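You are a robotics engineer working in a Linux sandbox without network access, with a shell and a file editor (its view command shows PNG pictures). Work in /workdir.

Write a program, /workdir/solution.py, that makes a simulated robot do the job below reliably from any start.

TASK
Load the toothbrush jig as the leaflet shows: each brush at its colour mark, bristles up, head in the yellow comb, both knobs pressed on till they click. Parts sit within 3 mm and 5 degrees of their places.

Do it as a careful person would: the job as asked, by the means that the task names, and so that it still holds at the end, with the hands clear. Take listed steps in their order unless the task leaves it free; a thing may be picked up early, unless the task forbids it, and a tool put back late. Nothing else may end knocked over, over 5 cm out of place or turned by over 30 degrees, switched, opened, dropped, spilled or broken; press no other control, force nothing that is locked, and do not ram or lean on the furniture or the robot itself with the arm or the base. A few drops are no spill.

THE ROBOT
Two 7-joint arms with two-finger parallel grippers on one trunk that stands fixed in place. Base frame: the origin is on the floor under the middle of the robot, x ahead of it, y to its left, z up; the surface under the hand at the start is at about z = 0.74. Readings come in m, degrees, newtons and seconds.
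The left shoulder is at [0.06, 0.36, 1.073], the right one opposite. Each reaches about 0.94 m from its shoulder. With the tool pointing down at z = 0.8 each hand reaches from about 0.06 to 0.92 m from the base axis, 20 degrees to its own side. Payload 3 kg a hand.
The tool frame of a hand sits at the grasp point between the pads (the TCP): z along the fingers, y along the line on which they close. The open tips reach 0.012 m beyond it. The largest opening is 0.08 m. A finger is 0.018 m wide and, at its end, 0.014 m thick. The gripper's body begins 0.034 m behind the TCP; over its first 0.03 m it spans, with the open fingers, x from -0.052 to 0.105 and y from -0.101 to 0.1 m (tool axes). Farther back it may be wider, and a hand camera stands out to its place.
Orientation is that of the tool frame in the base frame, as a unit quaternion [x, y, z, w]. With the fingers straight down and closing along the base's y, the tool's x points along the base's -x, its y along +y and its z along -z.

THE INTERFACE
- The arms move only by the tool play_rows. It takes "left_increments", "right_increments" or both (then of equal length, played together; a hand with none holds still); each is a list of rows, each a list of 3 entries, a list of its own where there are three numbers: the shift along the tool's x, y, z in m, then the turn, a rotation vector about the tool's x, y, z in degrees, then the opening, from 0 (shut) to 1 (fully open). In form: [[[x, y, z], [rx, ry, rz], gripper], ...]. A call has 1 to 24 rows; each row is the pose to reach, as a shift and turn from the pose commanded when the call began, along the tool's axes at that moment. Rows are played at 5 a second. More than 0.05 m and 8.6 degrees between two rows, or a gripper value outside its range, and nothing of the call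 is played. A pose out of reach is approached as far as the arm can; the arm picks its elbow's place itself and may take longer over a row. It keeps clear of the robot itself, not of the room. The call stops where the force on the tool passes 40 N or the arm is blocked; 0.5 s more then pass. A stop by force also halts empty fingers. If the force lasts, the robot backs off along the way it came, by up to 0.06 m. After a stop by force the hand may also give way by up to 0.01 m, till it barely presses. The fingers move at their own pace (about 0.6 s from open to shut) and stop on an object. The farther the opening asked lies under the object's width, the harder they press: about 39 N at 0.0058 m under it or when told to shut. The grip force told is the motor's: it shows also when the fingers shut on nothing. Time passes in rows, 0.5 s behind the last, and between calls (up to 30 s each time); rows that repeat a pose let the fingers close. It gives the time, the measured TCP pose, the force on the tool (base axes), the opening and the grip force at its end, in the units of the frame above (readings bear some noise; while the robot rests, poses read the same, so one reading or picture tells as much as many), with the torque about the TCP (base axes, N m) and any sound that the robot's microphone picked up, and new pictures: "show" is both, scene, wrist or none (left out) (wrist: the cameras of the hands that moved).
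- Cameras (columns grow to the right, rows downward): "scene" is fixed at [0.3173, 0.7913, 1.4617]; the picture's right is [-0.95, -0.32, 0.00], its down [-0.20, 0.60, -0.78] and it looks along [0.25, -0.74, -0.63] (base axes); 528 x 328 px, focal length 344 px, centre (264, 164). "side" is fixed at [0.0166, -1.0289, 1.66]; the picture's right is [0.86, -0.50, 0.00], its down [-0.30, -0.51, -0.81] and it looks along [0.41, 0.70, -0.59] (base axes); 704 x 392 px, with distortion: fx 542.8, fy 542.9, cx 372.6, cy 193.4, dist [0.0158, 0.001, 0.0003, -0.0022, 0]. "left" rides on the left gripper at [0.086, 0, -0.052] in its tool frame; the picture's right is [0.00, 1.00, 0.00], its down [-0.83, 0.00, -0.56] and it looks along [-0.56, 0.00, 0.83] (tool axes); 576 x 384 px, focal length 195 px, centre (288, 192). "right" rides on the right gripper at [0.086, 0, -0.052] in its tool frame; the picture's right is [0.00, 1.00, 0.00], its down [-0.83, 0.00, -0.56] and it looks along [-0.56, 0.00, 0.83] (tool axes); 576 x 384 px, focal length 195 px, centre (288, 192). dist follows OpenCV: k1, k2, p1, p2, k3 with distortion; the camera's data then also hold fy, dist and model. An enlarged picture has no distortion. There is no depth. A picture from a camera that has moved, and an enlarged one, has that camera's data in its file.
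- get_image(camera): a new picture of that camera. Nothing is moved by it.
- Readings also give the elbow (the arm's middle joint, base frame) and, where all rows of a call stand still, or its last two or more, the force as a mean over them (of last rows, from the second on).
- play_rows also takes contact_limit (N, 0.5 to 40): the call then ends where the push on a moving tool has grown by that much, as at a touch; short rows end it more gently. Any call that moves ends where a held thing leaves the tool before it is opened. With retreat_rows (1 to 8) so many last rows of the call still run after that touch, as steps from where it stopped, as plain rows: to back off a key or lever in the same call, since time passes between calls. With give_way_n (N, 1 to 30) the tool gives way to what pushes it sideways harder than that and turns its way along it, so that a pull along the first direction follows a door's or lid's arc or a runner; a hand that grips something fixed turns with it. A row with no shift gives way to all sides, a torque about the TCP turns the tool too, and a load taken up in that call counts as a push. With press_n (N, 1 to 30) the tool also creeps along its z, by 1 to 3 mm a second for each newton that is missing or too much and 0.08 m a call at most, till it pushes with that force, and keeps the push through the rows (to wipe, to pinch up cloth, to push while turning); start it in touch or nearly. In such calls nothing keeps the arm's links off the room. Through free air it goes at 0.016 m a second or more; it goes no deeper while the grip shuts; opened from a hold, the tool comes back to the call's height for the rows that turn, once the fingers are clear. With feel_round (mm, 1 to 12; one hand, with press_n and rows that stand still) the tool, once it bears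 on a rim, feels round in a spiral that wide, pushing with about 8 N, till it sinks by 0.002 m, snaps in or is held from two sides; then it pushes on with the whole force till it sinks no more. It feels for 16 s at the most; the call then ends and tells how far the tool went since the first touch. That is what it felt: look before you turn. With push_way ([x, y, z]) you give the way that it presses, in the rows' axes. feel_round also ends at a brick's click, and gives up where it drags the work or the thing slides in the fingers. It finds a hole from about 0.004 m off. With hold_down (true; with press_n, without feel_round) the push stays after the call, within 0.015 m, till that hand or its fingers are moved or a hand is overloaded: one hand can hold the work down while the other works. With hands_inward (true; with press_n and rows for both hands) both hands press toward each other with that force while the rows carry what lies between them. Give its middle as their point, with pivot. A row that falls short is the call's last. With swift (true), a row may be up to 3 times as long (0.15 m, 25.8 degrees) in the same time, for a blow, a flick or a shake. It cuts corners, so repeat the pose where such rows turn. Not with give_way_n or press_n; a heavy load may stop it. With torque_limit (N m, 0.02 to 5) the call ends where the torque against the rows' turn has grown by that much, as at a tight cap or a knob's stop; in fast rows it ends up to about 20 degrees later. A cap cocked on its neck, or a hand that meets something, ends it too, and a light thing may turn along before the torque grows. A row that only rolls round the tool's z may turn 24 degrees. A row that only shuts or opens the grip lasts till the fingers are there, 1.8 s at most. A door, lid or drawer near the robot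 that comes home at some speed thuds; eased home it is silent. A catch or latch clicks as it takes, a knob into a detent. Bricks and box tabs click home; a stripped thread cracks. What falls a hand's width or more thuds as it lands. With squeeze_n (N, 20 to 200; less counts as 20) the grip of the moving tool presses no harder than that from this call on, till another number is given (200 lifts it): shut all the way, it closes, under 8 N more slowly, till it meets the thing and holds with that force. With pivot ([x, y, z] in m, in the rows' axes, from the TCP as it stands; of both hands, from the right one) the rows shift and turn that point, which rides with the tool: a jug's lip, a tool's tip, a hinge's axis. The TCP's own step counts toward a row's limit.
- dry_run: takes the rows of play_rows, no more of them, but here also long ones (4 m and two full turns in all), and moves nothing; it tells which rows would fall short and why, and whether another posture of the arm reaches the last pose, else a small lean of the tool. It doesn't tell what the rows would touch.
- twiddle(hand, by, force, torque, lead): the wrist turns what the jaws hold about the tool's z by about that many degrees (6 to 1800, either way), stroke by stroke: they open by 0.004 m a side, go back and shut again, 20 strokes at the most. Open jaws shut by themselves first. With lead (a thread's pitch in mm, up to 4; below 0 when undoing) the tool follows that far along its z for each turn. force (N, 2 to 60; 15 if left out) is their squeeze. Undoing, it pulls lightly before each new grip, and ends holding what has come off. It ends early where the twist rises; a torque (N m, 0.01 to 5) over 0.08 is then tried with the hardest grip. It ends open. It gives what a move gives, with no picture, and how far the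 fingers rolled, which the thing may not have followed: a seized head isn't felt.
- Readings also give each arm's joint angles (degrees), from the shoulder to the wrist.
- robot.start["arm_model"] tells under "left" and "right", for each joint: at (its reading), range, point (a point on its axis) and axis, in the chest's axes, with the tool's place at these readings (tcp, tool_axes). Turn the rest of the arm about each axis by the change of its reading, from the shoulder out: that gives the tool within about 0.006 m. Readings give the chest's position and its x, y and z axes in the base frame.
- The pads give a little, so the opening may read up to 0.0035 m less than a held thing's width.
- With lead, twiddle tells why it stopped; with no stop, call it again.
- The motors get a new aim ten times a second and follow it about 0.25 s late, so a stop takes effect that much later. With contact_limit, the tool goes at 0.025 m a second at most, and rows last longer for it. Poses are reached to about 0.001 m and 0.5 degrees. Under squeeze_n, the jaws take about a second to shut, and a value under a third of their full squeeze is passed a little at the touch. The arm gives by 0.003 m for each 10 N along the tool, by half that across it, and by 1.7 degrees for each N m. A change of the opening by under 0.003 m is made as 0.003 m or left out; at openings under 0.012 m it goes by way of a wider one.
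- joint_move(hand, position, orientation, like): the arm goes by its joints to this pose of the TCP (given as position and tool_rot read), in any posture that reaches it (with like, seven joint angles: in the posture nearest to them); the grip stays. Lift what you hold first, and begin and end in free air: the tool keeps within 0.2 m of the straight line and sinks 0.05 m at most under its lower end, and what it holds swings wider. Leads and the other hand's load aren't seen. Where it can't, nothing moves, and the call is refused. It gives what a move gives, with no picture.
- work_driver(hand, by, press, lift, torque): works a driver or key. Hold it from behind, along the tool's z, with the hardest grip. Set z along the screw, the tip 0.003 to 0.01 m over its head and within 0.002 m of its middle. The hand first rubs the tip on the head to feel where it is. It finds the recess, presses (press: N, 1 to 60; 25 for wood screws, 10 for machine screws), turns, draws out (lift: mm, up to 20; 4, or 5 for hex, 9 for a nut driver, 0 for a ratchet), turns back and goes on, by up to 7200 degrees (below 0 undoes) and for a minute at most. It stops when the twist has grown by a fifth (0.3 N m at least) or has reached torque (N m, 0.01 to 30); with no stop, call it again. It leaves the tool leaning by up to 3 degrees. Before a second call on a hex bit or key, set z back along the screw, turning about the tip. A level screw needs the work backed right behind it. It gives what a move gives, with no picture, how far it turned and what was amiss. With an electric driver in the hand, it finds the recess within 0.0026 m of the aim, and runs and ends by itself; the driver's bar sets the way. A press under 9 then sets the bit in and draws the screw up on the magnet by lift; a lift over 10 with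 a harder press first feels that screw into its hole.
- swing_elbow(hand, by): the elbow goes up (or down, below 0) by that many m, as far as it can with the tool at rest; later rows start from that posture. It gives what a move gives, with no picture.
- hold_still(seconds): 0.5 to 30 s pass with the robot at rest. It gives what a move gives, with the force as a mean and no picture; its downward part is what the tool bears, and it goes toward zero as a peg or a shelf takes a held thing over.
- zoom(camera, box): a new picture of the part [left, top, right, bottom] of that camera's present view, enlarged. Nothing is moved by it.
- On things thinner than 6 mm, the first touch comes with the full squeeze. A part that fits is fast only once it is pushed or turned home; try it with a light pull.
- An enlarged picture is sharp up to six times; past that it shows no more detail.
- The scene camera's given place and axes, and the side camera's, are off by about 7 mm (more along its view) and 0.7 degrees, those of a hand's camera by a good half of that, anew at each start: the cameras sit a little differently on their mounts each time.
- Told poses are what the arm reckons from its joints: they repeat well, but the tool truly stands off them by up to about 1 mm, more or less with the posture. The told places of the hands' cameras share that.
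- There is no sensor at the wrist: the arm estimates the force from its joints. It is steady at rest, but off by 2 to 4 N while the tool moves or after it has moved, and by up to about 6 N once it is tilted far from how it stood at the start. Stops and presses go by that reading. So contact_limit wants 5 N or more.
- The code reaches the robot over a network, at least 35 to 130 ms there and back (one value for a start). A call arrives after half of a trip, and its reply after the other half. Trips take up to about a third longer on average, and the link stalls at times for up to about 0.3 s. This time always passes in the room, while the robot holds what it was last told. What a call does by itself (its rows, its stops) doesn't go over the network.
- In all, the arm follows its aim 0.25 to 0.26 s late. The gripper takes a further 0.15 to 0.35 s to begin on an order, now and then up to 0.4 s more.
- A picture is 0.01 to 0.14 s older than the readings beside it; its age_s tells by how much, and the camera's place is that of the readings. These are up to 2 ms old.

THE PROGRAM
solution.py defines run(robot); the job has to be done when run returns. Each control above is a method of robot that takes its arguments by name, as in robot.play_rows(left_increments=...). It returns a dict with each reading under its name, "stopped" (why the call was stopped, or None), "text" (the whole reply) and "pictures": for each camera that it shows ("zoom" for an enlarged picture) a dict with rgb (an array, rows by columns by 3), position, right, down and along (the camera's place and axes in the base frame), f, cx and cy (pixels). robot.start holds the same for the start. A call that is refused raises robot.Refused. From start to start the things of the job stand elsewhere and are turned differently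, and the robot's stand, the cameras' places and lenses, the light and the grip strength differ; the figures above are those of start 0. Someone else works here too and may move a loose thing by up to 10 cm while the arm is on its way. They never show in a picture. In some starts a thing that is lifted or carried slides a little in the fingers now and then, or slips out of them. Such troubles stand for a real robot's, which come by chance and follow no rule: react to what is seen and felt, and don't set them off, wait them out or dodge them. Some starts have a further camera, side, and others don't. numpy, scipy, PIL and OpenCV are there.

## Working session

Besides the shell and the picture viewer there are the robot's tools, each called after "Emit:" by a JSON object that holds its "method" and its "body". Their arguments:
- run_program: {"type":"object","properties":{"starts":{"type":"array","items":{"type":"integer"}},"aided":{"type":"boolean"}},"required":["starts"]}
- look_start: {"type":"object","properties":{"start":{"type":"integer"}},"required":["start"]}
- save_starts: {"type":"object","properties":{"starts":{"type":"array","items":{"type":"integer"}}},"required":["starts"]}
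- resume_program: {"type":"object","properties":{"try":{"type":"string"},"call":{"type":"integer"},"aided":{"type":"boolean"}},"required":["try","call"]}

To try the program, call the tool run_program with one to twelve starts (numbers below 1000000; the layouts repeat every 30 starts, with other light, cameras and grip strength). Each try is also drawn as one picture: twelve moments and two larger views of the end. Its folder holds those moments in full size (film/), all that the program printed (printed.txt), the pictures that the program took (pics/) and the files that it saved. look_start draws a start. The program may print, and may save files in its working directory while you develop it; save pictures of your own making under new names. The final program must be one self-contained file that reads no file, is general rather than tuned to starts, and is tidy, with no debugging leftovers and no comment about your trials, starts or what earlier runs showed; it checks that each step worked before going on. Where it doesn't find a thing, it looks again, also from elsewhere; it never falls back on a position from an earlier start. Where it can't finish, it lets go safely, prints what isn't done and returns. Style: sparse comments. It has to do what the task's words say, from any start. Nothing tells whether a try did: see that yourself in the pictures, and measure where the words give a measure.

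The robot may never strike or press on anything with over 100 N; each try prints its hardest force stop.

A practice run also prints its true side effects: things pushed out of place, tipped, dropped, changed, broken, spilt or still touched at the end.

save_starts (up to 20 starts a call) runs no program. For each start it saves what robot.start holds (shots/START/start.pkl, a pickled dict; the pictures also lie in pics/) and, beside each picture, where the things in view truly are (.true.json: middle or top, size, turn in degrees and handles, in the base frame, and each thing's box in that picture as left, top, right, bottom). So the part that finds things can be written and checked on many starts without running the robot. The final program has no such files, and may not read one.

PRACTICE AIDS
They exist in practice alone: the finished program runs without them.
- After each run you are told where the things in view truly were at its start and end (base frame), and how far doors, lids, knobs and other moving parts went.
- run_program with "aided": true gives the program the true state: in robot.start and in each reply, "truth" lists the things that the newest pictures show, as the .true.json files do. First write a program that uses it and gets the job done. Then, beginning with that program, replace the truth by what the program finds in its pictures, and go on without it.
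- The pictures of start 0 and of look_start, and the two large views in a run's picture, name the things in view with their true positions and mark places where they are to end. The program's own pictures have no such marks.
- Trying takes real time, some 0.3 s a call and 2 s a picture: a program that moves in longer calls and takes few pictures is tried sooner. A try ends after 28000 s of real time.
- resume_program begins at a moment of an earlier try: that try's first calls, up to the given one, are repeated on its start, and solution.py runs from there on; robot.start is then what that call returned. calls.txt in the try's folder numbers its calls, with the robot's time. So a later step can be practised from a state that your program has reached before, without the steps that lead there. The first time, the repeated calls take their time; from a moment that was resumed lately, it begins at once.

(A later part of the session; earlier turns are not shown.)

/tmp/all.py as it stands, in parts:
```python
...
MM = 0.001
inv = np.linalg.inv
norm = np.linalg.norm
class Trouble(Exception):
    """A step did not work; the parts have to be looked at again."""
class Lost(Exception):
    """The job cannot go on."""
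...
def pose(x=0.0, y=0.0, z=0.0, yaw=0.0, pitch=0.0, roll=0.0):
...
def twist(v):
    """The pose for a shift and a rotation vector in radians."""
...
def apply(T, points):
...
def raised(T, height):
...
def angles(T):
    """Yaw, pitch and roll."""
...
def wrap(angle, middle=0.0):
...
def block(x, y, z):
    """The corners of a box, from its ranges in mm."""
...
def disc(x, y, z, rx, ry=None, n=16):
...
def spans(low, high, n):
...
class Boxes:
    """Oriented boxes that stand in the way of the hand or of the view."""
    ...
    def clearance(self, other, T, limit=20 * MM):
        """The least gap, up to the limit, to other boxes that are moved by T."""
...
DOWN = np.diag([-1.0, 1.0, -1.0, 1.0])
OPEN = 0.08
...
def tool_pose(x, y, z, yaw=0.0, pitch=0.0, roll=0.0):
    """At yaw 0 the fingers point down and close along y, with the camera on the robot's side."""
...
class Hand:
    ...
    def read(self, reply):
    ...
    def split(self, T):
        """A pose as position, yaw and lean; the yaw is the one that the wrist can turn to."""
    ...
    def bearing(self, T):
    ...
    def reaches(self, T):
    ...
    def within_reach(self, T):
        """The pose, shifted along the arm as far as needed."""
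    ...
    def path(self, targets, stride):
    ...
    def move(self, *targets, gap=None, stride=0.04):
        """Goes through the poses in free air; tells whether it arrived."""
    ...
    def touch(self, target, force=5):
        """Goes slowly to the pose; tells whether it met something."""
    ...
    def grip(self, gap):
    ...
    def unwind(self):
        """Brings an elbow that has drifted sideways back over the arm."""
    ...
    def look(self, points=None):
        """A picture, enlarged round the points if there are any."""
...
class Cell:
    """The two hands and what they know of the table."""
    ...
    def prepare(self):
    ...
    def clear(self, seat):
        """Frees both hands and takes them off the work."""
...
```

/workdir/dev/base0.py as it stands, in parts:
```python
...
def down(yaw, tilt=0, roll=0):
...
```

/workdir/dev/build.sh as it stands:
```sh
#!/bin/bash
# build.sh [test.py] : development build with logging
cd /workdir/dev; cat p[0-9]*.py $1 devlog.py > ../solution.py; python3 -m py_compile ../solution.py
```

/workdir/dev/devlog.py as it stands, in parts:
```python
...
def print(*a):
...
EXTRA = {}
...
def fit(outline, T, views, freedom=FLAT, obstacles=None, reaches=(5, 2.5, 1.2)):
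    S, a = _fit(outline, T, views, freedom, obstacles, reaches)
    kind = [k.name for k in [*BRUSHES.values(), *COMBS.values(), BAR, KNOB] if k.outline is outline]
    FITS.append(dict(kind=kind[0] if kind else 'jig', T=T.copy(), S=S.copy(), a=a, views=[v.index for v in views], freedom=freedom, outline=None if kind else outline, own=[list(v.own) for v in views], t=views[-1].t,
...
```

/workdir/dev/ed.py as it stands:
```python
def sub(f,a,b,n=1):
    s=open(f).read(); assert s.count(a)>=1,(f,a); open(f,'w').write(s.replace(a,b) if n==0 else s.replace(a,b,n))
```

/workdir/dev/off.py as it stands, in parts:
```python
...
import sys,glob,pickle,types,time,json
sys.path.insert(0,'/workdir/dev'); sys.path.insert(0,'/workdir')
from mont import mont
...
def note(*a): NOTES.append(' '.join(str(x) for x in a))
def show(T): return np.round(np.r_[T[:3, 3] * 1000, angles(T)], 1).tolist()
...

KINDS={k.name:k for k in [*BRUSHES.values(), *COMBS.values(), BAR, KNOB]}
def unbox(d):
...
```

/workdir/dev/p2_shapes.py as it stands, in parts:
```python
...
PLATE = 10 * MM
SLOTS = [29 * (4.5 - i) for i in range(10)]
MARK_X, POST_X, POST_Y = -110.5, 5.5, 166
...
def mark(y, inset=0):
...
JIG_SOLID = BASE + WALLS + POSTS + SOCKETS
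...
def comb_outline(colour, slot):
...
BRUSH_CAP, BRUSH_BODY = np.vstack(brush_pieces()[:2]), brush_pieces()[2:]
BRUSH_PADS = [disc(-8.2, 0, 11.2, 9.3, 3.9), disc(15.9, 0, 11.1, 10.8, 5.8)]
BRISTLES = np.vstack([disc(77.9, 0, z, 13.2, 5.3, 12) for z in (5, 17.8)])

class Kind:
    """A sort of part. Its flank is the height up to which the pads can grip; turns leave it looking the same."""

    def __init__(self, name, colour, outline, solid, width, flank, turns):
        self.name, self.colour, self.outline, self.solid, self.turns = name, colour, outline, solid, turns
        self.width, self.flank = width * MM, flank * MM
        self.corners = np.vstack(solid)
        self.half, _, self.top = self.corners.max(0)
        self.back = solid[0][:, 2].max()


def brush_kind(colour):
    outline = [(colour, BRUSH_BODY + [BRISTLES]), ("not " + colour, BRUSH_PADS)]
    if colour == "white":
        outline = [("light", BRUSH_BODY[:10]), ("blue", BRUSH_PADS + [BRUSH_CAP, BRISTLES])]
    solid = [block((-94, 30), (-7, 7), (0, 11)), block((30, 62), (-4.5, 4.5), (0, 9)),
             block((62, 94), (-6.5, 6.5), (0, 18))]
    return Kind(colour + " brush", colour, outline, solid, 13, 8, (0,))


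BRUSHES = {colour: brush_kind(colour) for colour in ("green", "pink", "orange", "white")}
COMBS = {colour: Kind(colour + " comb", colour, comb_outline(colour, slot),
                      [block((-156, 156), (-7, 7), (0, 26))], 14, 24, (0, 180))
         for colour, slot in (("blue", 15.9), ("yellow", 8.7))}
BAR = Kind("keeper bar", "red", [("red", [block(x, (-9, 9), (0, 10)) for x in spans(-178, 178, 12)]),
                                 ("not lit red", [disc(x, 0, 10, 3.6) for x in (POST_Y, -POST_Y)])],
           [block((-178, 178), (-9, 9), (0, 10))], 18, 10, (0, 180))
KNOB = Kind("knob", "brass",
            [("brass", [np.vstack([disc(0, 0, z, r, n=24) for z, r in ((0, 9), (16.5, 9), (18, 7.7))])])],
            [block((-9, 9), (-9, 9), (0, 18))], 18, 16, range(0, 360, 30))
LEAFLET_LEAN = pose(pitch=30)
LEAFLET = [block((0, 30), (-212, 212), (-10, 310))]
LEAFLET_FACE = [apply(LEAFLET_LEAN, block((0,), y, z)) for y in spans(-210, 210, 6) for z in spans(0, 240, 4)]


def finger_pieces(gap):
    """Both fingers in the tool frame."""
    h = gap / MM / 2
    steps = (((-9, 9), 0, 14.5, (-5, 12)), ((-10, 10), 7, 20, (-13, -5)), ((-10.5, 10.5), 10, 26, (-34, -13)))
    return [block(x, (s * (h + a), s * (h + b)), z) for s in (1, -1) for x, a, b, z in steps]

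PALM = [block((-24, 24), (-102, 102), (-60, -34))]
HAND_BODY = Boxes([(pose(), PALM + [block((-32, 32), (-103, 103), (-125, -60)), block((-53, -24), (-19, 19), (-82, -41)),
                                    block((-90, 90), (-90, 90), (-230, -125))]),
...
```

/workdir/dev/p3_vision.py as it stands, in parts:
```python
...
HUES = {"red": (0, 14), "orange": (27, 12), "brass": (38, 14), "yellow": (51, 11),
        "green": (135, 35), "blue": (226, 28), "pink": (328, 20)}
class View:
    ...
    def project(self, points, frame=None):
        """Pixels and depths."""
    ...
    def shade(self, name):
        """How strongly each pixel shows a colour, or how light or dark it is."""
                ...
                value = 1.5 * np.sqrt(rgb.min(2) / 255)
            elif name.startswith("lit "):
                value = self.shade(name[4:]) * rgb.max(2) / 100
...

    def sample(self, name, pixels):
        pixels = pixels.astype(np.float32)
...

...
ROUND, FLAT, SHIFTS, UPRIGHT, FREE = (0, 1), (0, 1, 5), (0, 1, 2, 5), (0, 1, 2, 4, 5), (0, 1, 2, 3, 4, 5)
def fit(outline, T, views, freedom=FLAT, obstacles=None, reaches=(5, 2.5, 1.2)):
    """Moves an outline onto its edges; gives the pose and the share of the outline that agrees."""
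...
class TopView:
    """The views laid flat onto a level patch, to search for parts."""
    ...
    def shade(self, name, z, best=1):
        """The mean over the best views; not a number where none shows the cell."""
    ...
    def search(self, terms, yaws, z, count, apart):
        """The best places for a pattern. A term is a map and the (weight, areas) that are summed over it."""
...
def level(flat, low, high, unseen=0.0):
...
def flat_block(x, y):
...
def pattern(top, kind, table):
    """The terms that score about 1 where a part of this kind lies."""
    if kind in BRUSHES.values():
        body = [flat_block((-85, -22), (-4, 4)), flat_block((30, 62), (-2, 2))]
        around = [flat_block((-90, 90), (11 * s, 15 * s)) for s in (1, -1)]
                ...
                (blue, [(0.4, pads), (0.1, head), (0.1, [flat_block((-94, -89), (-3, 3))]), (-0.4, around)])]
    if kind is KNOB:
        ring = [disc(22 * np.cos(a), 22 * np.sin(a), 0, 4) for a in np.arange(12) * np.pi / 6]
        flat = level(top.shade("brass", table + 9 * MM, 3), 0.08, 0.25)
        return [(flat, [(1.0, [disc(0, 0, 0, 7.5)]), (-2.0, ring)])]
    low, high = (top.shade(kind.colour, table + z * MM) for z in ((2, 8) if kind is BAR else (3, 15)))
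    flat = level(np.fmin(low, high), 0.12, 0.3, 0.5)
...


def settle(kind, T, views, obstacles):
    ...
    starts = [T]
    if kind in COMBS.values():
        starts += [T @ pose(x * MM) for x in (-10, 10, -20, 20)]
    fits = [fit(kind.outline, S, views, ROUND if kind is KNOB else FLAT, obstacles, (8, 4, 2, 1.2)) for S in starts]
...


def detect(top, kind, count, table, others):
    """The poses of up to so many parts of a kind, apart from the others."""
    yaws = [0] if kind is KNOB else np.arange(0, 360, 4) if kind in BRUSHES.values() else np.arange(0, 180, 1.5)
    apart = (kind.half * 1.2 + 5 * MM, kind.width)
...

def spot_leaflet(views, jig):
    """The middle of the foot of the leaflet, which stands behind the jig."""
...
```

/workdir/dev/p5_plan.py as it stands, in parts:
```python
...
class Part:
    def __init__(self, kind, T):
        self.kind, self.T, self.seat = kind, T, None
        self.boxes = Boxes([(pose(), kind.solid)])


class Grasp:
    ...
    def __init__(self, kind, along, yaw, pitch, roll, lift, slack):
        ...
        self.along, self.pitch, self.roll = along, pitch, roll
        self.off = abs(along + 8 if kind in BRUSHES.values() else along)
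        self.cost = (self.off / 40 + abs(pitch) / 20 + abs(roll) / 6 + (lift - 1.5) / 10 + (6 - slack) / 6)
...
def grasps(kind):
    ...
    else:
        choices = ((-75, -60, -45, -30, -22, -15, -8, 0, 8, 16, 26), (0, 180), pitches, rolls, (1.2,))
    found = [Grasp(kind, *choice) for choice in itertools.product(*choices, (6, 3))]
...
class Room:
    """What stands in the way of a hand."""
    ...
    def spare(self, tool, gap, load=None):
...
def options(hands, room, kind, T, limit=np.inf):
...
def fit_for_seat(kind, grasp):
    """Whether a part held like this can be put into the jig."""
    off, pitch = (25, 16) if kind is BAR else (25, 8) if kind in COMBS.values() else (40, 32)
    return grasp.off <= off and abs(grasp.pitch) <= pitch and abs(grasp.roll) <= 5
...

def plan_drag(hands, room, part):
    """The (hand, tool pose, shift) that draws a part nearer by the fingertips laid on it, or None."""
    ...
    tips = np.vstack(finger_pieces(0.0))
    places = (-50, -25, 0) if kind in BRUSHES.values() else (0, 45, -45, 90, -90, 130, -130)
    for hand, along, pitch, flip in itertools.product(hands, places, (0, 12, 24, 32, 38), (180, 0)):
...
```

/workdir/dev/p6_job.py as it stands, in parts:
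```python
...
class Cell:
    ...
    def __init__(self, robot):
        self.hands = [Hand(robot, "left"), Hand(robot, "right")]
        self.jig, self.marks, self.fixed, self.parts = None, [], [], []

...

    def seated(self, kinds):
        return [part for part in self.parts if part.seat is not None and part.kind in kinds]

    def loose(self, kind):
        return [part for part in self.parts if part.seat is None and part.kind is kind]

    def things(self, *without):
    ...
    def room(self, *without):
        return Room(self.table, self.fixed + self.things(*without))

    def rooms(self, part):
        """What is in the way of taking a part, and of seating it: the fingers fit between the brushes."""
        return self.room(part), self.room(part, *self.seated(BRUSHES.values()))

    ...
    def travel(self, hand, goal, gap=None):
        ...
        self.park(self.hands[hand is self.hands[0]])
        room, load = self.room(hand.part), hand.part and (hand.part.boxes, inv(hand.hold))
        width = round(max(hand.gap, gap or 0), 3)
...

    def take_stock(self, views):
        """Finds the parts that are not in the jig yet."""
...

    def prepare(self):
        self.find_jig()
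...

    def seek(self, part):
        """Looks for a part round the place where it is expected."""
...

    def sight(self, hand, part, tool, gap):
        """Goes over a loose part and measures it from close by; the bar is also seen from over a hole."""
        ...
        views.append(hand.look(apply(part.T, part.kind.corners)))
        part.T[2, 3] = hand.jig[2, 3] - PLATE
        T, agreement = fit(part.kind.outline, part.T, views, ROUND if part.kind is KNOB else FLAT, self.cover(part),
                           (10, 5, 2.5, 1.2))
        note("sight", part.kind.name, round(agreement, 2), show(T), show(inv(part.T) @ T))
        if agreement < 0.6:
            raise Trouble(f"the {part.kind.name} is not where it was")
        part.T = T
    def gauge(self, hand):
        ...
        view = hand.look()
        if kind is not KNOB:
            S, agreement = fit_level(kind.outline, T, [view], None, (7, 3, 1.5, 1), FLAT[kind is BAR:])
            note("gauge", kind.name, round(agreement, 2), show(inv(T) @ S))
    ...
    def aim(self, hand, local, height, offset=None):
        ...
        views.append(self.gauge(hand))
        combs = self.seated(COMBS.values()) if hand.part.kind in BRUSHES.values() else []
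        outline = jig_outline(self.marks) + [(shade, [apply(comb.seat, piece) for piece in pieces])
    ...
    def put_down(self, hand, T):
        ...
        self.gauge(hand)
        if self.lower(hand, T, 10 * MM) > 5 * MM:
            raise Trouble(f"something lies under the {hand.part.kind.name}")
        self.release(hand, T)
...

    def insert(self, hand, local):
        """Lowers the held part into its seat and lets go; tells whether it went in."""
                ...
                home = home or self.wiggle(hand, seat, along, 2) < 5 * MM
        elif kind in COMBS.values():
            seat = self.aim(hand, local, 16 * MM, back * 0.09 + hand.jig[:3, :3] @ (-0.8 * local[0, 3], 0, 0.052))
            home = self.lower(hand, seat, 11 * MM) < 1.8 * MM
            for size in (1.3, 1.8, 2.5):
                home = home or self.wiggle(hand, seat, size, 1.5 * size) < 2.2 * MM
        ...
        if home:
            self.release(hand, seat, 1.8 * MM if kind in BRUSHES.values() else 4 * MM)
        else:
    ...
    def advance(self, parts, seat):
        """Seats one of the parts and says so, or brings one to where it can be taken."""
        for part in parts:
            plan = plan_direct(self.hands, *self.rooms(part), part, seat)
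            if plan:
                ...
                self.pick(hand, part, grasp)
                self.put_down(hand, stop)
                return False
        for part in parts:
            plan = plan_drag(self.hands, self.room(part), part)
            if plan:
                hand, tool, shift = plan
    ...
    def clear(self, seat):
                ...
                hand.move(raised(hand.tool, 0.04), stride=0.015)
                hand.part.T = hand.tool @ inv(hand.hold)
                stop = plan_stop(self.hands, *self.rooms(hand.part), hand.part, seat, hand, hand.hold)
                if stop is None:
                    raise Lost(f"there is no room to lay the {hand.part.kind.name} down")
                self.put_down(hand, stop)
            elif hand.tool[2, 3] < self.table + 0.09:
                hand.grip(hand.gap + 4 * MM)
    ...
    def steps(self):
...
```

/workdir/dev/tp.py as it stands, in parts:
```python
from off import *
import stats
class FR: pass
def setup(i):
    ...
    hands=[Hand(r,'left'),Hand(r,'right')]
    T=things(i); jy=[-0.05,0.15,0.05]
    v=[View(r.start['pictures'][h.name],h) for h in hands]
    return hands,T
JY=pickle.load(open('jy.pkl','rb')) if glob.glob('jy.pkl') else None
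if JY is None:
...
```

View /workdir/pics/v.png

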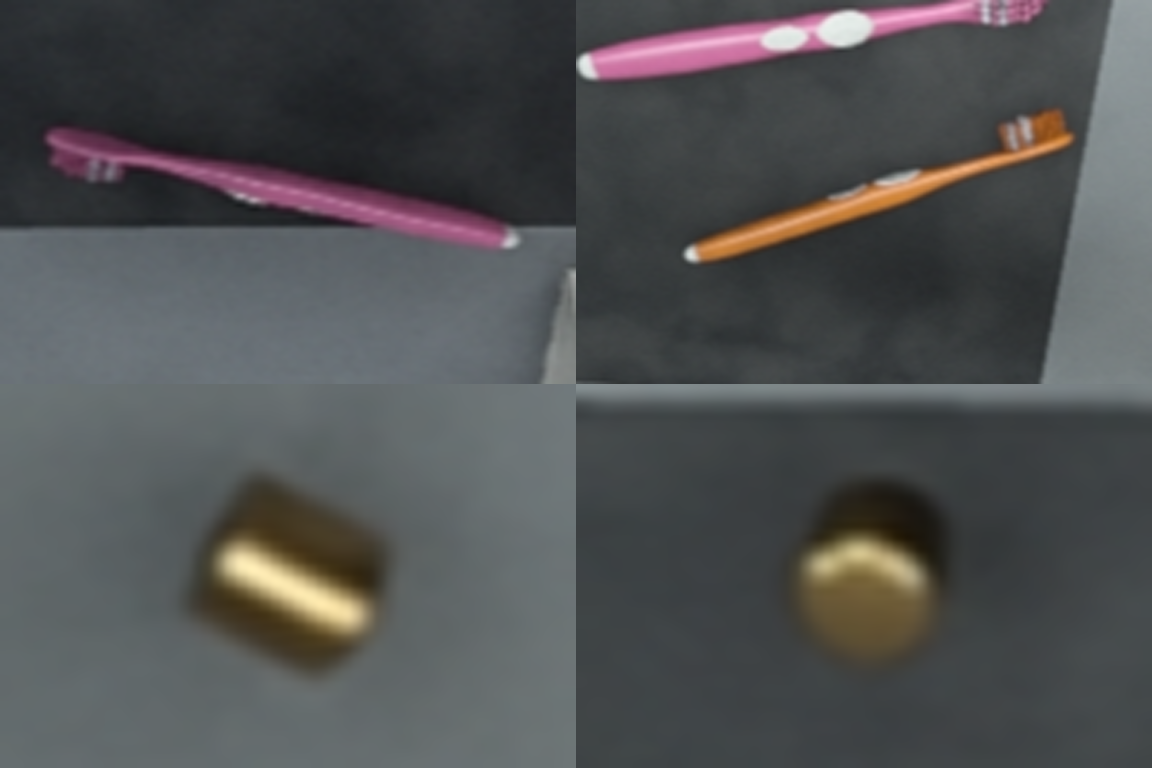

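```bash
cd /workdir/dev; mkdir -p v1; cp p[0-9]_*.py v1/; rm -f p6_old.txt; python3 - <<'E'
from ed import sub
s=open('p2_shapes.py').read()
a=s.index('class Kind:'); b=s.index('LEAFLET_LEAN =')
s=s[:a]+'''class Kind:
    """A sort of part, lying in one way. The pads grip it up to its flank; turns leave it looking the same."""

    def __init__(self, sort, colour, outline, solid, width, flank, turns):
        self.sort, self.colour, self.name = sort, colour, f"{colour} {sort}"
        self.outline, self.solid, self.turns = outline, solid, turns
        self.width, self.flank = width * MM, flank * MM
        self.boxes, self.corners = Boxes([(pose(), solid)]), np.vstack(solid)
        self.half, _, self.top = self.corners.max(0)
        self.back = solid[0][:, 2].max()
        self.upright, self.stance, self.stances, self.righted = self, pose(), [self], None

    def tumble(self, turn, width, flank, righted):
        """Adds a way to lie after a fall; a quarter turn leads from it to the righted one."""
        S = turn @ pose(z=-self.back / 2)
        S = raised(S, -apply(S, self.corners)[:, 2].min())
        outline = [(shade, [apply(S, p) for p in pieces if np.ptp(p[:, 2])]) for shade, pieces in self.outline]
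        kind = Kind(self.sort, self.colour, outline, [apply(S, p) for p in self.solid], width, flank, self.turns[:1])
        kind.upright, kind.stance, kind.righted = self, S, righted
        self.stances.append(kind)
        return kind


def brush_kind(colour):
    outline = [(colour, BRUSH_BODY + [BRISTLES]), ("not " + colour, BRUSH_PADS)]
    if colour == "white":
        outline = [("light", BRUSH_BODY[:10]), ("blue", BRUSH_PADS + [BRUSH_CAP, BRISTLES])]
    solid = [block((-94, 30), (-7, 7), (0, 11)), block((30, 62), (-4.5, 4.5), (0, 9)),
             block((62, 94), (-6.5, 6.5), (0, 18))]
    kind = Kind("brush", colour, outline, solid, 13, 8, (0,))
    sides = [kind.tumble(pose(roll=roll), 11, 9, kind) for roll in (90, -90)]
    kind.tumble(pose(pitch=-2.5, roll=180), 13, 9, sides[0])
    return kind


def comb_kind(colour, slot):
    kind = Kind("comb", colour, comb_outline(colour, slot), [block((-156, 156), (-7, 7), (0, 26))], 14, 24, (0, 180))
    kind.tumble(pose(roll=180), 14, 24, kind.tumble(pose(roll=90), 26, 13, kind))
    return kind


BRUSHES = {colour: brush_kind(colour) for colour in ("green", "pink", "orange", "white")}
COMBS = {"blue": comb_kind("blue", 15.9), "yellow": comb_kind("yellow", 8.7)}
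BAR = Kind("bar", "red", [("red", [block(x, (-9, 9), (0, 10)) for x in spans(-178, 178, 12)]),
                          ("not lit red", [disc(x, 0, 10, 3.6) for x in (POST_Y, -POST_Y)])],
           [block((-178, 178), (-9, 9), (0, 10))], 18, 10, (0, 180))
KNOB = Kind("knob", "brass",
            [("brass", [np.vstack([disc(0, 0, z, r, n=24) for z, r in ((0, 9), (16.5, 9), (18, 7.7))])])],
            [block((-9, 9), (-9, 9), (0, 18))], 18, 16, range(0, 360, 30))
LYING_KNOB = KNOB.tumble(pose(pitch=90), 18, 11, KNOB)
UPTURNED_KNOB = KNOB.tumble(pose(pitch=180), 18, 16, LYING_KNOB)
'''+s[b:]
a=s.index('HAND_BODY =')
s=s[:a]+'''BODY = [(pose(), PALM + [block((-32, 32), (-103, 103), (-125, -60)), block((-53, -24), (-19, 19), (-82, -41)),
                         block((-90, 90), (-90, 90), (-230, -125))]),
        (pose(94 * MM, 0, -65 * MM, pitch=-34), [block((-15, 15), (-15, 15), (-15, 15))])]
HAND_BODY = Boxes(BODY)
WHOLE_HAND = Boxes(BODY + [(pose(), finger_pieces(0.03))])


'''
open('p2_shapes.py','w').write(s)

f='p3_vision.py'
sub(f,'''            elif name.startswith("lit "):''','''            elif name == "white":
                ridge = cv2.morphologyEx(self.shade("light"), cv2.MORPH_TOPHAT, np.ones((int(self.f / 8),) * 2))
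                tint = np.max([self.shade(colour) for colour in HUES], 0)
                value = np.maximum(2 * ridge * (tint < 0.15), 1.5 * self.shade("blue"))
            elif name.startswith("lit "):''')
sub(f,'''    def sample(self, name, pixels):''','''    def single_out(self, colour, known):
        """Makes the shade "stray": the colour, wherever none of the known things accounts for it."""
        stray = level(self.shade(colour), 0.1, 0.28)
        for pixels, depth in (self.project(apply(T, piece)) for T, pieces in known for piece in pieces):
            if depth.min() > 0.01:
                hull = cv2.convexHull(np.round(pixels).astype(np.int32))
                cv2.polylines(cv2.fillConvexPoly(stray, hull, 0), [hull], True, 0, 3)
        self.shades["stray"] = stray

    def sample(self, name, pixels):''')
sub(f,'''    if kind in BRUSHES.values():
        body =''','''    if kind.sort == "brush":
        body =''')
sub(f,'    if kind in COMBS.values():\n        starts','    if kind.sort == "comb":\n        starts')
sub(f,'if kind in BRUSHES.values() else np.arange(0, 180, 1.5)','if kind.sort == "brush" else np.arange(0, 180, 1.5)')
sub(f,'''def spot_leaflet(''','''def strip(kind):
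    """Weighted areas round the middle line of a part, whichever way it lies."""
    if kind is KNOB:
        return [(1.0, [disc(0, 0, 0, 6)]), (-1.0, [disc(22 * np.cos(a), 22 * np.sin(a), 0, 4) for a in np.arange(12) * np.pi / 6])]
    end, side = kind.half / MM - 3, max(kind.back, kind.width) / MM / 2 + 7
    lengths = spans(-end, end, 12)
    return [(1.0, [flat_block(x, (-1.5, 1.5)) for x in lengths]),
            (-0.8, [flat_block(x, (side * s, (side + 5) * s)) for x in lengths for s in (1, -1)]),
            (-0.2, [flat_block(((end + 7) * s, (end + 15) * s), (-2, 2)) for s in (1, -1)])]


def rummage(kind, views, middle, half, table):
    """The likely places of a stray part."""
    top = TopView(views, middle, half)
    places = [place for z in table + np.array((8, 35)) * MM
              for place in top.search([(np.nan_to_num(top.shade("stray", z)), strip(kind))],
                                      [0] if kind is KNOB else np.arange(0, 180, 2), z, 3, (kind.half + 0.02, 0.03))]
    places.sort(key=lambda place: place[1][2, 3] * 2 - place[0])
    note("rummage", [(round(float(score), 2), show(T)[:4]) for score, T in places])
    return [T for score, T in places if score > 0.3]


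def trace(kind, T, views):
    """The middle line of a stray part near T, at whatever height and slope."""
    areas = [(weight, np.vstack(pieces)) for weight, pieces in strip(kind)]
    points = np.vstack([corners for _, corners in areas])
    weights = np.concatenate([np.full(len(corners), weight / len(corners)) for weight, corners in areas])
    rng, mean = np.random.default_rng(0), np.zeros(6)
    spread = np.r_[20, 15, 20, np.array((0, 150, 100)) * (kind is not KNOB)] * MM
    for _ in range(7):
        trials = mean + spread * rng.normal(size=(2000, 6))
        placed = apply(T, points @ Rotation.from_rotvec(trials[:, 3:]).as_matrix().transpose(0, 2, 1) + trials[:, None, :3])
        best = trials[np.argsort(-sum(view.sample("stray", view.project(placed)[0]) @ weights for view in views))[:40]]
        mean, spread = best.mean(0), 1.3 * best.std(0)
    return T @ twist(mean)


def recognise(kind, line, views, table, obstacles):
    """The way in which a part lies along a line, its pose and the agreement of its outline."""
    results = []
    for stance, turn in itertools.product(kind.stances[:2] if kind is KNOB else kind.stances,
                                          (0, 45, 90, 135) if kind is KNOB else (0, 180)):
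        T = line @ pose(yaw=turn) @ pose(z=-stance.back / 2)
        flat, agreement = fit(stance.outline, pose(*T[:2, 3], table, angles(T)[0]), views, FLAT, obstacles, (8, 4, 2, 1.2))
        results.append((stance, flat, agreement))
        T, agreement = fit(stance.outline, T, views, SHIFTS if kind is KNOB else FREE, obstacles, (8, 4, 2, 1.2))
        middle = pose(z=stance.back / 2)
        if abs(angles(T)[2]) < 50:
            results.append((stance, T @ middle @ pose(roll=-angles(T)[2]) @ inv(middle), agreement - 0.08))
    results.sort(key=lambda result: -result[2])
    note("recognise", [(kind.stances.index(k), round(float(a), 2), show(T)[2:5]) for k, T, a in results[:6]])
    return results[0]


def hollow(T, view):
    """Whether the end of a knob that lies in the xy plane of T shows the bore."""
    bore, rim = (np.median(view.sample("lit brass", view.project(apply(T, disc(0, 0, 0, r)))[0][None])) for r in (1.5, 6))
    note("hollow", bore, rim)
    return bore < 0.6 * rim


def spot_leaflet(''')

f='p5_plan.py'
sub(f,'''        self.boxes = Boxes([(pose(), kind.solid)])
''','')
sub(f,'part.boxes','part.kind.boxes',0)
sub(f,'if kind in BRUSHES.values() else along','if kind.sort == "brush" else along')
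sub(f,'''    if kind is KNOB:
        choices = ((0,), range(0, 360, 15), (0, 12, -12, 24, -24), (0,), (2.5, 11.5))
''','''    if kind is KNOB:
        choices = ((0,), range(0, 360, 15), (0, 12, -12, 24, -24), (0,), (2.5, 11.5))
    elif kind.sort == "knob":
        choices = ((0,), range(0, 360, 180 if kind is LYING_KNOB else 30), range(-42, 43, 6), (0,), (1.5,))
''')
sub(f,'''    elif kind in COMBS.values():
        choices = ((0, 25, -25, 50, -50, 75, -75, 100, -100, 120, -120, 135, -135, 148, -148),
                   (0, 180), pitches[:5], rolls + (14, -14, 20, -20), (2.5, 11.5))
''','''    elif kind.sort == "comb":
        places = [29 * tooth for tooth in range(-5, 6)] + [132, -132] * (kind is kind.upright)
        choices = (places, (0, 180), pitches[:5], rolls + (14, -14, 20, -20), (2.5, 11.5))
''')
sub(f,'(-75, -60, -45, -30, -22, -15, -8, 0, 8, 16, 26)','(-75, -60, -45, -30, -22, -15, -8, 0, 8, 16, 26, 40, 52)')
sub(f,'(25, 8) if kind in COMBS.values() else','(29, 8) if kind.sort == "comb" else')
sub(f,'(-50, -25, 0) if kind in BRUSHES.values() else','(-75, -50, -25, 0, 20) if kind.sort == "brush" else (0,) if kind.sort == "knob" else')
s=open(f).read()
a=s.index('def plan_drag')
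s=s[:a]+'''def plan_handover(hands, room, part, righted):
    """The (giver, grasp, its pose in the air, taker, grasp) that roll a long part by a quarter turn, or None."""
    quarter = part.kind.stance @ inv(righted.stance)
    seconds = [grasp for grasp in grasps(righted) if not grasp.roll and grasp.gap > righted.width + 10 * MM]
    best = None
    for cost, giver, first in itertools.islice(options(hands, room, part.kind, part.T), 200):
        taker = hands[giver is hands[0]]
        for yaw in (0, 180):
            give = pose(0.52, 0, room.table + 0.16, yaw, 0, -angles(quarter)[2] / 2) @ first.hold
            if give[1, 2] * giver.side > 0 or not giver.reaches(give):
                continue
            for second in seconds:
                if best and cost + second.cost > best[0]:
                    break
                between = inv(first.hold) @ quarter @ second.hold
                if taker.reaches(give @ between) and all(
                        WHOLE_HAND.clearance(WHOLE_HAND, pose(z=a) @ between @ pose(z=-b), 0.04) > 0.025
                        for a, b in ((0, 0), (0, 0.04), (0.04, 0))):
                    best = cost + second.cost, giver, first, give, taker, second
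    return best and best[1:]


def plan_tilt(hands, room, seat_room, part, seat, sign=1):
    """The (hand, grasp, new hold, stop) that tip a knob towards upright, far enough to settle so, or None."""
    middle, axis = pose(z=KNOB.top / 2), part.kind.stance[:3, 2]
    takes = list(options(hands, room, part.kind, part.T))
    for size, (_, hand, grasp), way in itertools.product((72, 66, 60), takes, (1, -1)):
        turn = twist(np.r_[0, 0, 0, grasp.hold[:3, 1] * np.radians(size * way)])
        hold = middle @ turn @ inv(middle) @ grasp.hold
        if sign * (turn[2, :3] @ axis - axis[2]) > 0.4 and room.top.clearance(HAND_BODY, pose(0.6, 0, room.table) @ hold) > 7 * MM:
            stop = plan_stop(hands, room, seat_room, Part(KNOB, part.T), seat, hand, hold)
            if stop is not None:
                return hand, grasp, hold, stop
    return None


'''+s[a:]
open(f,'w').write(s)

f='p6_job.py'
sub(f,'''    def seated(self, kinds):
        return [part for part in self.parts if part.seat is not None and part.kind in kinds]

    def loose(self, kind):
        return [part for part in self.parts if part.seat is None and part.kind is kind]
''','''    def seated(self, *sorts):
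        return [part for part in self.parts if part.seat is not None and part.kind.sort in sorts]

    def loose(self, kind):
        return [part for part in self.parts if part.seat is None and part.kind.upright is kind]

    def propped(self, part):
        return abs(part.T[2, 3] - self.table) > 2 * MM or abs(angles(part.T)[1]) > 1
''')
sub(f,'self.seated(BRUSHES.values())','self.seated("brush")')
sub(f,'self.seated(COMBS.values()) if hand.part.kind in BRUSHES.values() else []','self.seated("comb") if hand.part.kind.sort == "brush" else []')
sub(f,'hand.part.boxes','hand.part.kind.boxes')
sub(f,'elif kind in COMBS.values():','elif kind.sort == "comb":')
sub(f,'if kind in BRUSHES.values() else 4 * MM','if kind.sort == "brush" else 4 * MM')
s=open(f).read()
a=s.index('    def take_stock'); b=s.index('    def prepare')
s=s[:a]+'''    def missing(self, kind):
        return [wanted for wanted, _ in self.steps()].count(kind) - sum(part.kind.upright is kind for part in self.parts)

    def take_stock(self, views, before):
        """Finds the loose parts; one that has moved since before may have tumbled, and gets a closer look."""
        self.parts = [part for part in self.parts if part.seat is not None]
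        area = (0.6, self.jig[1, 3]), (0.44, 0.72)
        top, kinds = TopView(views, *area, self.cover()), (*COMBS.values(), BAR, *BRUSHES.values(), KNOB)
        for kind in filter(self.missing, kinds):
            self.parts += [Part(kind, T) for T in
                           detect(top, kind, self.missing(kind), self.table, [(self.jig, JIG_SOLID)] + self.things())]
        for part in [part for part in self.parts if before and part.seat is None]:
            if not any(old.kind is part.kind and norm((old.T - part.T)[:3, 3]) < 4 * MM for old in before):
                self.parts.remove(part)
                self.examine(part.kind, part.T @ pose(z=part.kind.back / 2))
        for kind in filter(self.missing, kinds):
            for line in rummage(kind, self.single_out(kind, views), *area, self.table)[:3]:
                if self.missing(kind):
                    self.examine(kind, line)
        return not any(map(self.missing, kinds))

    def survey(self, views=None):
        before, self.doubts = self.parts, []
        views = views or [view for hand in self.hands for view in self.overview(hand)]
        if not self.take_stock(views, before):
            self.take_stock([view for hand in self.hands[::-1] for view in self.overview(hand, 0.06)] + views, self.parts)

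    def single_out(self, kind, views):
        alike = (kind.colour, "blue") if kind.colour == "white" else (kind.colour,)
        known = [(part.T, part.kind.solid) for part in self.parts if part.kind.colour in alike]
        for view in views:
            view.single_out(kind.colour, known + self.fixed[1:] + [(self.jig, [mark(y, -1) for y in SLOTS])])
        return views

    def nearer_hand(self, T):
        return self.hands[int(T[1, 3] < self.jig[1, 3] / 2)]

    def look_from(self, hand, tool, points=None):
        tool = hand.within_reach(tool)
        while self.room().spare(tool, OPEN) < 10 * MM:
            tool = hand.within_reach(pose(-0.01, 0, 0.01) @ tool)
        self.travel(hand, tool, OPEN)
        return hand.look(points)

    def examine(self, kind, line):
        """Looks from two sides at what lies along a line, and notes it if it is a part of this kind."""
        hand, reach = self.nearer_hand(line), kind.half / MM + 25
        points = apply(line, block((-reach, reach), (-30, 30), (-20, 30)))
        above = tool_pose(*line[:2, 3], self.table + 0.09 + 0.6 * kind.half)
        views = [self.look_from(hand, pose(*line[:2, 1] * aside) @ above, points) for aside in (-0.075, 0.075)]
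        line = trace(kind, line, self.single_out(kind, views))
        note("trace", show(line))
        stance, T, agreement = recognise(kind, line, views, hand.jig[2, 3] - PLATE, self.cover())
        known = [part for part in self.parts if part.kind.upright is kind]
        if agreement < 0.5 or any(norm((part.T - T)[:3, 3]) < 10 * MM for part in known):
            return False
        if stance is LYING_KNOB:
            T = min(T, T @ pose(yaw=180), key=lambda S: abs(wrap(angles(S)[0] - hand.bearing(S) + 45 * hand.side)))
        if kind is KNOB:
            yaw = angles(T)[0] * (stance is LYING_KNOB)
            view = self.look_from(hand, tool_pose(*T[:2, 3], T[2, 3] + 0.07, yaw), apply(T, block((-20, 20), (-20, 20), (0, 20))))
            T = fit(stance.outline, T, [view], ROUND, None, (3, 1.5))[0]
            if stance is LYING_KNOB and not hollow(T @ stance.stance, view):
                T = T @ pose(yaw=180)
            if stance is KNOB and hollow(raised(T, KNOB.top), view):
                stance = UPTURNED_KNOB
        note("examine", kind.name, kind.stances.index(stance), agreement, show(T))
        self.parts.append(Part(stance, T))
        return True

    def seek(self, part):
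        """Looks for a part round the place where it is expected."""
        self.parts.remove(part)
        kind, (x, y) = part.kind.upright, part.T[:2, 3]
        view = self.look_from(self.nearer_hand(part.T), tool_pose(x - 0.03, y, self.table + 0.22))
        lines = rummage(kind, self.single_out(kind, [view]), (x, y), (kind.half + 0.1,) * 2, self.table)
        if not any(self.examine(kind, line) for line in lines[:2]):
            raise Trouble(f"the {kind.name} is not where it should be")

'''+s[b:]
a=s.index('    def seek(self, part):',s.index('    def prepare')); b=s.index('    def sight')
s=s[:a]+s[b:]
open(f,'w').write(s)
sub(f,'''        self.jig, self.marks, self.fixed, self.parts = None, [], [], []''','''        self.jig, self.marks, self.fixed, self.parts, self.doubts = None, [], [], [], []''')
sub(f,'self.fixed + self.things(*without))','self.fixed + self.doubts + self.things(*without))')
sub(f,'''        part.T[2, 3] = hand.jig[2, 3] - PLATE
''','''        if not self.propped(part):
            part.T[2, 3] = hand.jig[2, 3] - PLATE
''')
sub(f,'''        if agreement < 0.6:
            raise Trouble(f"the {part.kind.name} is not where it was")''','''        if agreement < (0.4 if self.propped(part) else 0.6):
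            self.parts.remove(part)
            raise Trouble(f"the {part.kind.name} is not where it was")''')
sub(f,'ROUND if part.kind is KNOB else FLAT','ROUND if part.kind.sort == "knob" else FLAT')
sub(f,'        if kind is not KNOB:\n            S, agreement = fit_level','        if kind.sort != "knob":\n            S, agreement = fit_level')
sub(f,'''        if self.lower(hand, T, 10 * MM) > 5 * MM:
''','''        if self.lower(hand, T, 14 * MM) > 7 * MM:
            self.doubts.append((T, hand.part.kind.solid))
''')
sub(f,'''    def insert(self''','''    def hand_over(self, part, righted, seat, giver, first, give, taker, second):
        """One hand takes the part across its sides from the other, and lays it down."""
        self.pick(giver, part, first)
        self.gauge(giver)
        self.carry(giver, giver.within_reach(raised(giver.tool, give[2, 3] - giver.tool[2, 3])), give)
        giver.unwind()
        self.gauge(giver)
        T = giver.tool @ inv(giver.hold) @ part.kind.stance @ inv(righted.stance)
        take = T @ second.hold
        self.carry(taker, take @ pose(z=-0.14), gap=righted.width + 0.022)
        taker.unwind()
        self.carry(taker, take @ pose(z=-0.035), stride=0.02)
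        if not taker.touch(take, 8):
            taker.grip(0.0)
        if not 0.4 * righted.width < taker.gap < righted.width + 8 * MM:
            taker.move(take, gap=0.04)
            taker.move(take @ pose(z=-0.14))
            raise Trouble(f"the {taker.name} hand did not get the {righted.name}")
        giver.grip(giver.gap + 0.02)
        giver.part, taker.part, taker.hold, part.kind = None, part, second.hold, righted
        self.carry(giver, giver.tool @ pose(z=-0.14), stride=0.02)
        self.lay_aside(taker, seat)
        self.seek(part)

    def lay_aside(self, hand, seat):
        part = hand.part
        part.T = hand.tool @ inv(hand.hold)
        stop = plan_stop(self.hands, *self.rooms(part), part, seat, hand, hand.hold)
        if stop is None:
            raise Lost(f"there is no room to lay the {part.kind.name} down")
        self.put_down(hand, stop)

    def right(self, part, seat, righted=None):
        """Gives a tumbled part a quarter turn; tells whether there was a way."""
        if part.kind.sort != "knob":
            righted = righted or part.kind.righted
            plan = plan_handover(self.hands, self.room(part), part, righted)
            if plan:
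                note("handover", plan[0].name, [(g.along, g.pitch, g.roll) for g in (plan[1], plan[4])], show(plan[2]))
                self.hand_over(part, righted, seat, *plan)
            return bool(plan)
        plan = plan_tilt(self.hands, *self.rooms(part), part, seat, -1 if righted else 1)
        if plan:
            hand, grasp, hold, stop = plan
            note("tilt", hand.name, grasp.pitch, show(hold @ DOWN), show(stop))
            self.pick(hand, part, grasp)
            hand.hold = hold
            self.put_down(hand, stop)
            self.seek(part)
        return bool(plan)

    def insert(self''')
sub(f,'''        for part in parts:
            plan = plan_direct(''','''        fallen = [part for part in parts if part.kind.righted or self.propped(part)]
        if any(self.right(part, seat) for part in fallen if not self.propped(part)):
            return False
        for part in parts * (not fallen):
            plan = plan_direct(''')
sub(f,'''        for part in parts:
            plan = plan_relay(''','''        for part in fallen or parts:
            plan = plan_relay(''')
sub(f,'''                self.put_down(hand, stop)
                return False
        for part in parts:''','''                self.put_down(hand, stop)
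                if fallen:
                    self.seek(part)
                return False
        for part in fallen or parts:''')
sub(f,'''                hand.part.T = hand.tool @ inv(hand.hold)
                stop = plan_stop(self.hands, *self.rooms(hand.part), hand.part, seat, hand, hand.hold)
                if stop is None:
                    raise Lost(f"there is no room to lay the {hand.part.kind.name} down")
                self.put_down(hand, stop)
''','''                self.lay_aside(hand, seat)
''')
sub('devlog.py','''    kind = [k.name for k in [*BRUSHES.values(), *COMBS.values(), BAR, KNOB] if k.outline is outline]''','''    kind = [k.name + (str(n) if n else '') for b in [*BRUSHES.values(), *COMBS.values(), BAR, KNOB] for n, k in enumerate(b.stances) if k.outline is outline]''')
sub('off.py','KINDS={k.name:k for k in [*BRUSHES.values(), *COMBS.values(), BAR, KNOB]}',"KINDS={k.name+(str(n) if n else ''):k for b in [*BRUSHES.values(), *COMBS.values(), BAR, KNOB] for n,k in enumerate(b.stances)}")
E
python3 - <<'E'
import sys; sys.path.insert(0,'/workdir/dev')
from off import *
for k in BRUSHES['green'].stances+COMBS['blue'].stances+KNOB.stances: print(k.name,show(k.stance),k.corners.min(0)*1000,k.corners.max(0)*1000,k.back,len(grasps(k)))
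exec(open('tp.py').read().split("JY=pickle")[0].split('import stats')[1].replace('things(i)','None'))
hands,_=setup(6)
room=Room(0.74,[(pose(0.6835,0.05,0.75),JIG_SOLID)])
for k in BRUSHES['green'].stances[1:]+COMBS['blue'].stances[1:]:
    t=time.time(); p=plan_handover(hands,room,Part(k,pose(0.5,0.35,0.74,80)),k.righted)
    print(p and (p[0].name,[(g.along,g.pitch,g.roll,round(g.cost,1)) for g in (p[1],p[4])],p[0].split(p[2]),p[3].split(p[2]@inv(p[1].hold)@k.stance@inv(k.righted.stance)@p[4].hold)),round(time.time()-t,1))
for k in KNOB.stances[1:]:
    t=time.time(); p=plan_tilt(hands,room,room,Part(k,pose(0.5,0.35,0.74,80)),pose(0.689,0.216,0.789))
    print(p and (p[0].name,p[1].pitch,show(p[1].hold@DOWN),show(p[2]@DOWN),show(p[3])),round(time.time()-t,1))
E
```

```text
green brush [0.0, 0.0, 0.0, 0.0, -0.0, 0.0] [-94.  -7.   0.] [94.  7. 18.] 0.011 1404
green brush [0.0, 5.5, 7.0, 0.0, -0.0, 90.0] [-94.  -12.5   0. ] [94.   5.5 14. ] 0.014000000000000002 1872
green brush [0.0, -5.5, 7.0, 0.0, -0.0, -90.0] [-94.   -5.5   0. ] [94.  12.5 14. ] 0.014000000000000002 1872
green brush [-0.2, 0.0, 15.3, -0.0, -2.5, 180.0] [-94.15  -7.    -0.  ] [94.456  7.    19.379] 0.01658704759278269 1404
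blue comb [0.0, 0.0, 0.0, 0.0, -0.0, 0.0] [-156.   -7.    0.] [156.   7.  26.] 0.026000000000000002 3900
blue comb [0.0, 13.0, 7.0, 0.0, -0.0, 90.0] [-156.  -13.    0.] [156.  13.  14.] 0.014000000000000005 880
blue comb [0.0, 0.0, 26.0, 0.0, -0.0, 180.0] [-156.   -7.    0.] [156.   7.  26.] 0.026000000000000002 3300
brass knob [0.0, 0.0, 0.0, 0.0, -0.0, 0.0] [-9. -9.  0.] [ 9.  9. 18.] 0.018000000000000002 248
brass knob [-9.0, 0.0, 9.0, 0.0, 90.0, 0.0] [-9. -9.  0.] [ 9.  9. 18.] 0.018000000000000006 60
brass knob [-0.0, 0.0, 18.0, 180.0, 0.0, 180.0] [-9. -9.  0.] [ 9.  9. 18.] 0.018000000000000002 236
('left', [(16, 0, 0, 0.6), (-75, -8, 0, 2.0)], array([   0.536,    0.009,    0.909, -180.   ,  -45.   ,    0.   ,   -0.   ]), array([  0.444,  -0.001,   0.911, 176.682,  44.681,  -8.881,   0.   ])) 6.5
('left', [(16, 0, 0, 0.6), (-75, -8, 0, 2.0)], array([  0.504,   0.009,   0.909,  -0.   , -45.   ,   0.   ,   0.   ]), array([ 0.596, -0.001,  0.911,  3.318, 44.681,  8.881,  0.   ])) 6.4
('left', [(26, 0, 0, 0.8), (-75, 0, 0, 1.6)], array([   0.546,    0.009,    0.909, -180.   ,  -45.   ,    0.   ,   -0.   ]), array([ 0.445,  0.   ,  0.909,  2.5  , 45.   ,  0.   ,  0.   ])) 6.1
('left', [(87, 0, 0, 2.3), (-29, -8, 0, 1.2)], array([   0.607,    0.01 ,    0.91 , -180.   ,  -45.   ,    0.   ,   -0.   ]), array([ 0.49 ,  0.003,  0.907, -3.318, 44.681, -8.881,  0.   ])) 2.4
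('left', [(58, 8, 0, 2.0), (-58, 0, 0, 1.6)], array([   0.579,    0.011,    0.911, -183.318,  -44.681,    8.881,    0.   ]), array([ 0.462,  0.004,  0.914,  0.   , 45.   , -0.   ,  0.   ])) 2.0
('left', 24, [2.8, 0.0, 16.1, 180.0, -24.0, 0.0], [-5.3, 0.0, 14.5, 180.0, 42.0, 0.0], [540.0, 336.0, 740.0, 90.0, -0.0, 0.0]) 0.3
('left', -24, [-2.8, 0.0, 16.1, 0.0, -24.0, 0.0], [5.3, 0.0, 14.5, 0.0, 42.0, 0.0], [580.0, 296.0, 740.0, 90.0, -0.0, 0.0]) 0.4
```

```bash
cd /workdir/dev; cat > t_turn.py <<'E'


def run(robot):
    c = Cell(robot); c.prepare(); EXTRA.update({h.name: (h.jig, h.mount) for h in c.hands})
    def tell(part):
        hand = c.nearer_hand(part.T)
        tr = robot.get_image(camera=hand.name).get('truth')
        tr = tr[hand.name] if isinstance(tr, dict) and hand.name in tr else tr
        tr = tr['things'] if isinstance(tr, dict) else tr
        t = min(tr, key=lambda t: norm(np.array(t['centre'][:2]) - part.T[:2, 3]))
        print(part.kind.name, part.kind.upright.stances.index(part.kind), show(part.T), 'truth', t['centre'], t['yaw'], t['tilt'])
    seat = c.jig @ pose(0, 0, 0.016)
    for kind, seq in ((KNOB, (1, 1, 0, 0)), (COMBS['blue'], (1, 0)), (BRUSHES['green'], (1, 3, 0, 0)), (BRUSHES['white'], (2, 0))):
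        part = min(c.loose(kind), key=lambda p: p.T[0, 3])
        try:
            for k in seq:
                if not k and not part.kind.righted: continue
                if not c.right(part, seat, kind.stances[k] if k else None): print('no plan'); break
                part = c.parts[-1]; tell(part)
        except Trouble as t:
            print(t); c.clear(seat); c.survey()
E
./build.sh t_turn.py
```

```text
(no output)
```

Emit:
{"method": "run_program", "body": {"starts": [10], "aided": true}}

```text
start 10: the program crashed; ended at 827 s after 449 calls; force stops 0; side effects: bj brush is still touched; picture: runs/025_start10/film.png
truly, at the start (base frame, m): handle comb middle [0.539, -0.007, 0.753], turned -84.0 degrees; neck comb middle [0.814, -0.086, 0.753], turned -97.0 degrees; sample toothbrush middle [0.502, 0.304, 0.749], turned -88.0 degrees; sample toothbrush middle [0.484, -0.272, 0.749], turned 124.0 degrees; sample toothbrush middle [0.651, 0.286, 0.749], turned -92.0 degrees; sample toothbrush middle [0.574, -0.499, 0.749], turned 94.0 degrees; sample toothbrush middle [0.847, 0.275, 0.749], turned 52.0 degrees; sample toothbrush middle [0.734, -0.441, 0.749], turned -101.0 degrees; sample toothbrush middle [0.575, 0.296, 0.749], turned 68.0 degrees; sample toothbrush middle [0.8, -0.359, 0.749], turned -89.0 degrees; sample toothbrush middle [0.644, -0.381, 0.749], turned -91.0 degrees; sample toothbrush middle [0.742, 0.307, 0.749], turned 87.0 degrees; keeper bar middle [0.881, -0.081, 0.745], turned -93.0 degrees; push knob middle [0.451, 0.015, 0.749], turned 96.0 degrees; push knob middle [0.577, -0.251, 0.749], turned -50.0 degrees
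truly, at the end (base frame, m): handle comb middle [0.5, -0.009, 0.753], turned -90.0 degrees; neck comb middle [0.814, -0.086, 0.753], turned -97.0 degrees; sample toothbrush middle [0.502, 0.304, 0.749], turned -88.0 degrees; sample toothbrush middle [0.419, -0.13, 0.749], turned 120.0 degrees; sample toothbrush middle [0.651, 0.286, 0.749], turned -92.0 degrees; sample toothbrush middle [0.574, -0.499, 0.749], turned 94.0 degrees; sample toothbrush middle [0.847, 0.275, 0.749], turned 52.0 degrees; sample toothbrush middle [0.734, -0.441, 0.749], turned -101.0 degrees; sample toothbrush middle [0.42, 0.11, 0.79], turned 60.0 degrees; sample toothbrush middle [0.8, -0.359, 0.749], turned -89.0 degrees; sample toothbrush middle [0.644, -0.381, 0.749], turned -91.0 degrees; sample toothbrush middle [0.742, 0.307, 0.749], turned 87.0 degrees; keeper bar middle [0.881, -0.081, 0.745], turned -93.0 degrees; push knob middle [0.424, -0.009, 0.749], turned 115.0 degrees; push knob middle [0.577, -0.251, 0.749], turned -50.0 degrees
.0] truth [0.424, -0.009, 0.749] 115.0 0
blue comb 1 [499.92, -10.0, 741.36, 89.98, -0.0, 0.0] truth [0.5, -0.009, 0.747] -90.0 90
blue comb 0 [499.94, -9.71, 741.36, 90.4, -0.0, 0.0] truth [0.5, -0.009, 0.753] -90.0 0
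green brush 1 [414.06, -121.65, 740.15, -61.18, -0.0, 0.0] truth [0.411, -0.123, 0.746] -60.0 96
green brush 3 [419.86, -130.18, 740.15, -59.65, -0.0, 0.0] truth [0.42, -0.13, 0.745] -60.0 176
green brush 1 [428.93, -143.5, 740.15, 119.98, -0.0, 0.0] truth [0.432, -0.141, 0.746] 120.0 96
green brush 0 [418.95, -129.44, 740.15, 119.7, -0.0, 0.0] truth [0.419, -0.13, 0.749] 120.0 0
white brush 2 [414.31, 102.57, 741.36, 60.37, -0.0, 0.0] truth [0.412, 0.106, 0.746] 60.0 96
real 711 cpu 99
Traceback (most recent call last):
  File "solution.py", line 1583, in run
    _run(robot)
    ~~~~^^^^^^^
  File "solution.py", line 1546, in run
    if not c.right(part, seat, kind.stances[k] if k else None): print('no plan'); break
           ~~~~~~~^^^^^^^^^^^^^^^^^^^^^^^^^^^^^^^^^^^^^^^^^^^^
  File "solution.py", line 1397, in right
    self.hand_over(part, righted, seat, *plan)
    ~~~~~~~~~~~~~~^^^^^^^^^^^^^^^^^^^^^^^^^^^^
  File "solution.py", line 1379, in hand_over
    self.lay_aside(taker, seat)
    ~~~~~~~~~~~~~~^^^^^^^^^^^^^
  File "solution.py", line 1388, in lay_aside
    self.put_down(hand, stop)
    ~~~~~~~~~~~~~^^^^^^^^^^^^
  File "solution.py", line 1340, in put_down
    self.travel(hand, raised(T @ hand.hold, 0.04))
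    ~~~~~~~~~~~^^^^^^^^^^^^^^^^^^^^^^^^^^^^^^^^^^^
  File "solution.py", line 1095, in travel
    hand.unwind()
    ~~~~~~~~~~~^^
  File "solution.py", line 806, in unwind
    self.read(self.robot.joint_move(hand=self.name, position=self.tool[:3, 3].tolist(), like=like,
              ~~~~~~~~~~~~~~~~~~~~~^^^^^^^^^^^^^^^^^^^^^^^^^^^^^^^^^^^^^^^^^^^^^^^^^^^^^^^^^^^^^^^
Refused: it found no way there; nothing moved
```

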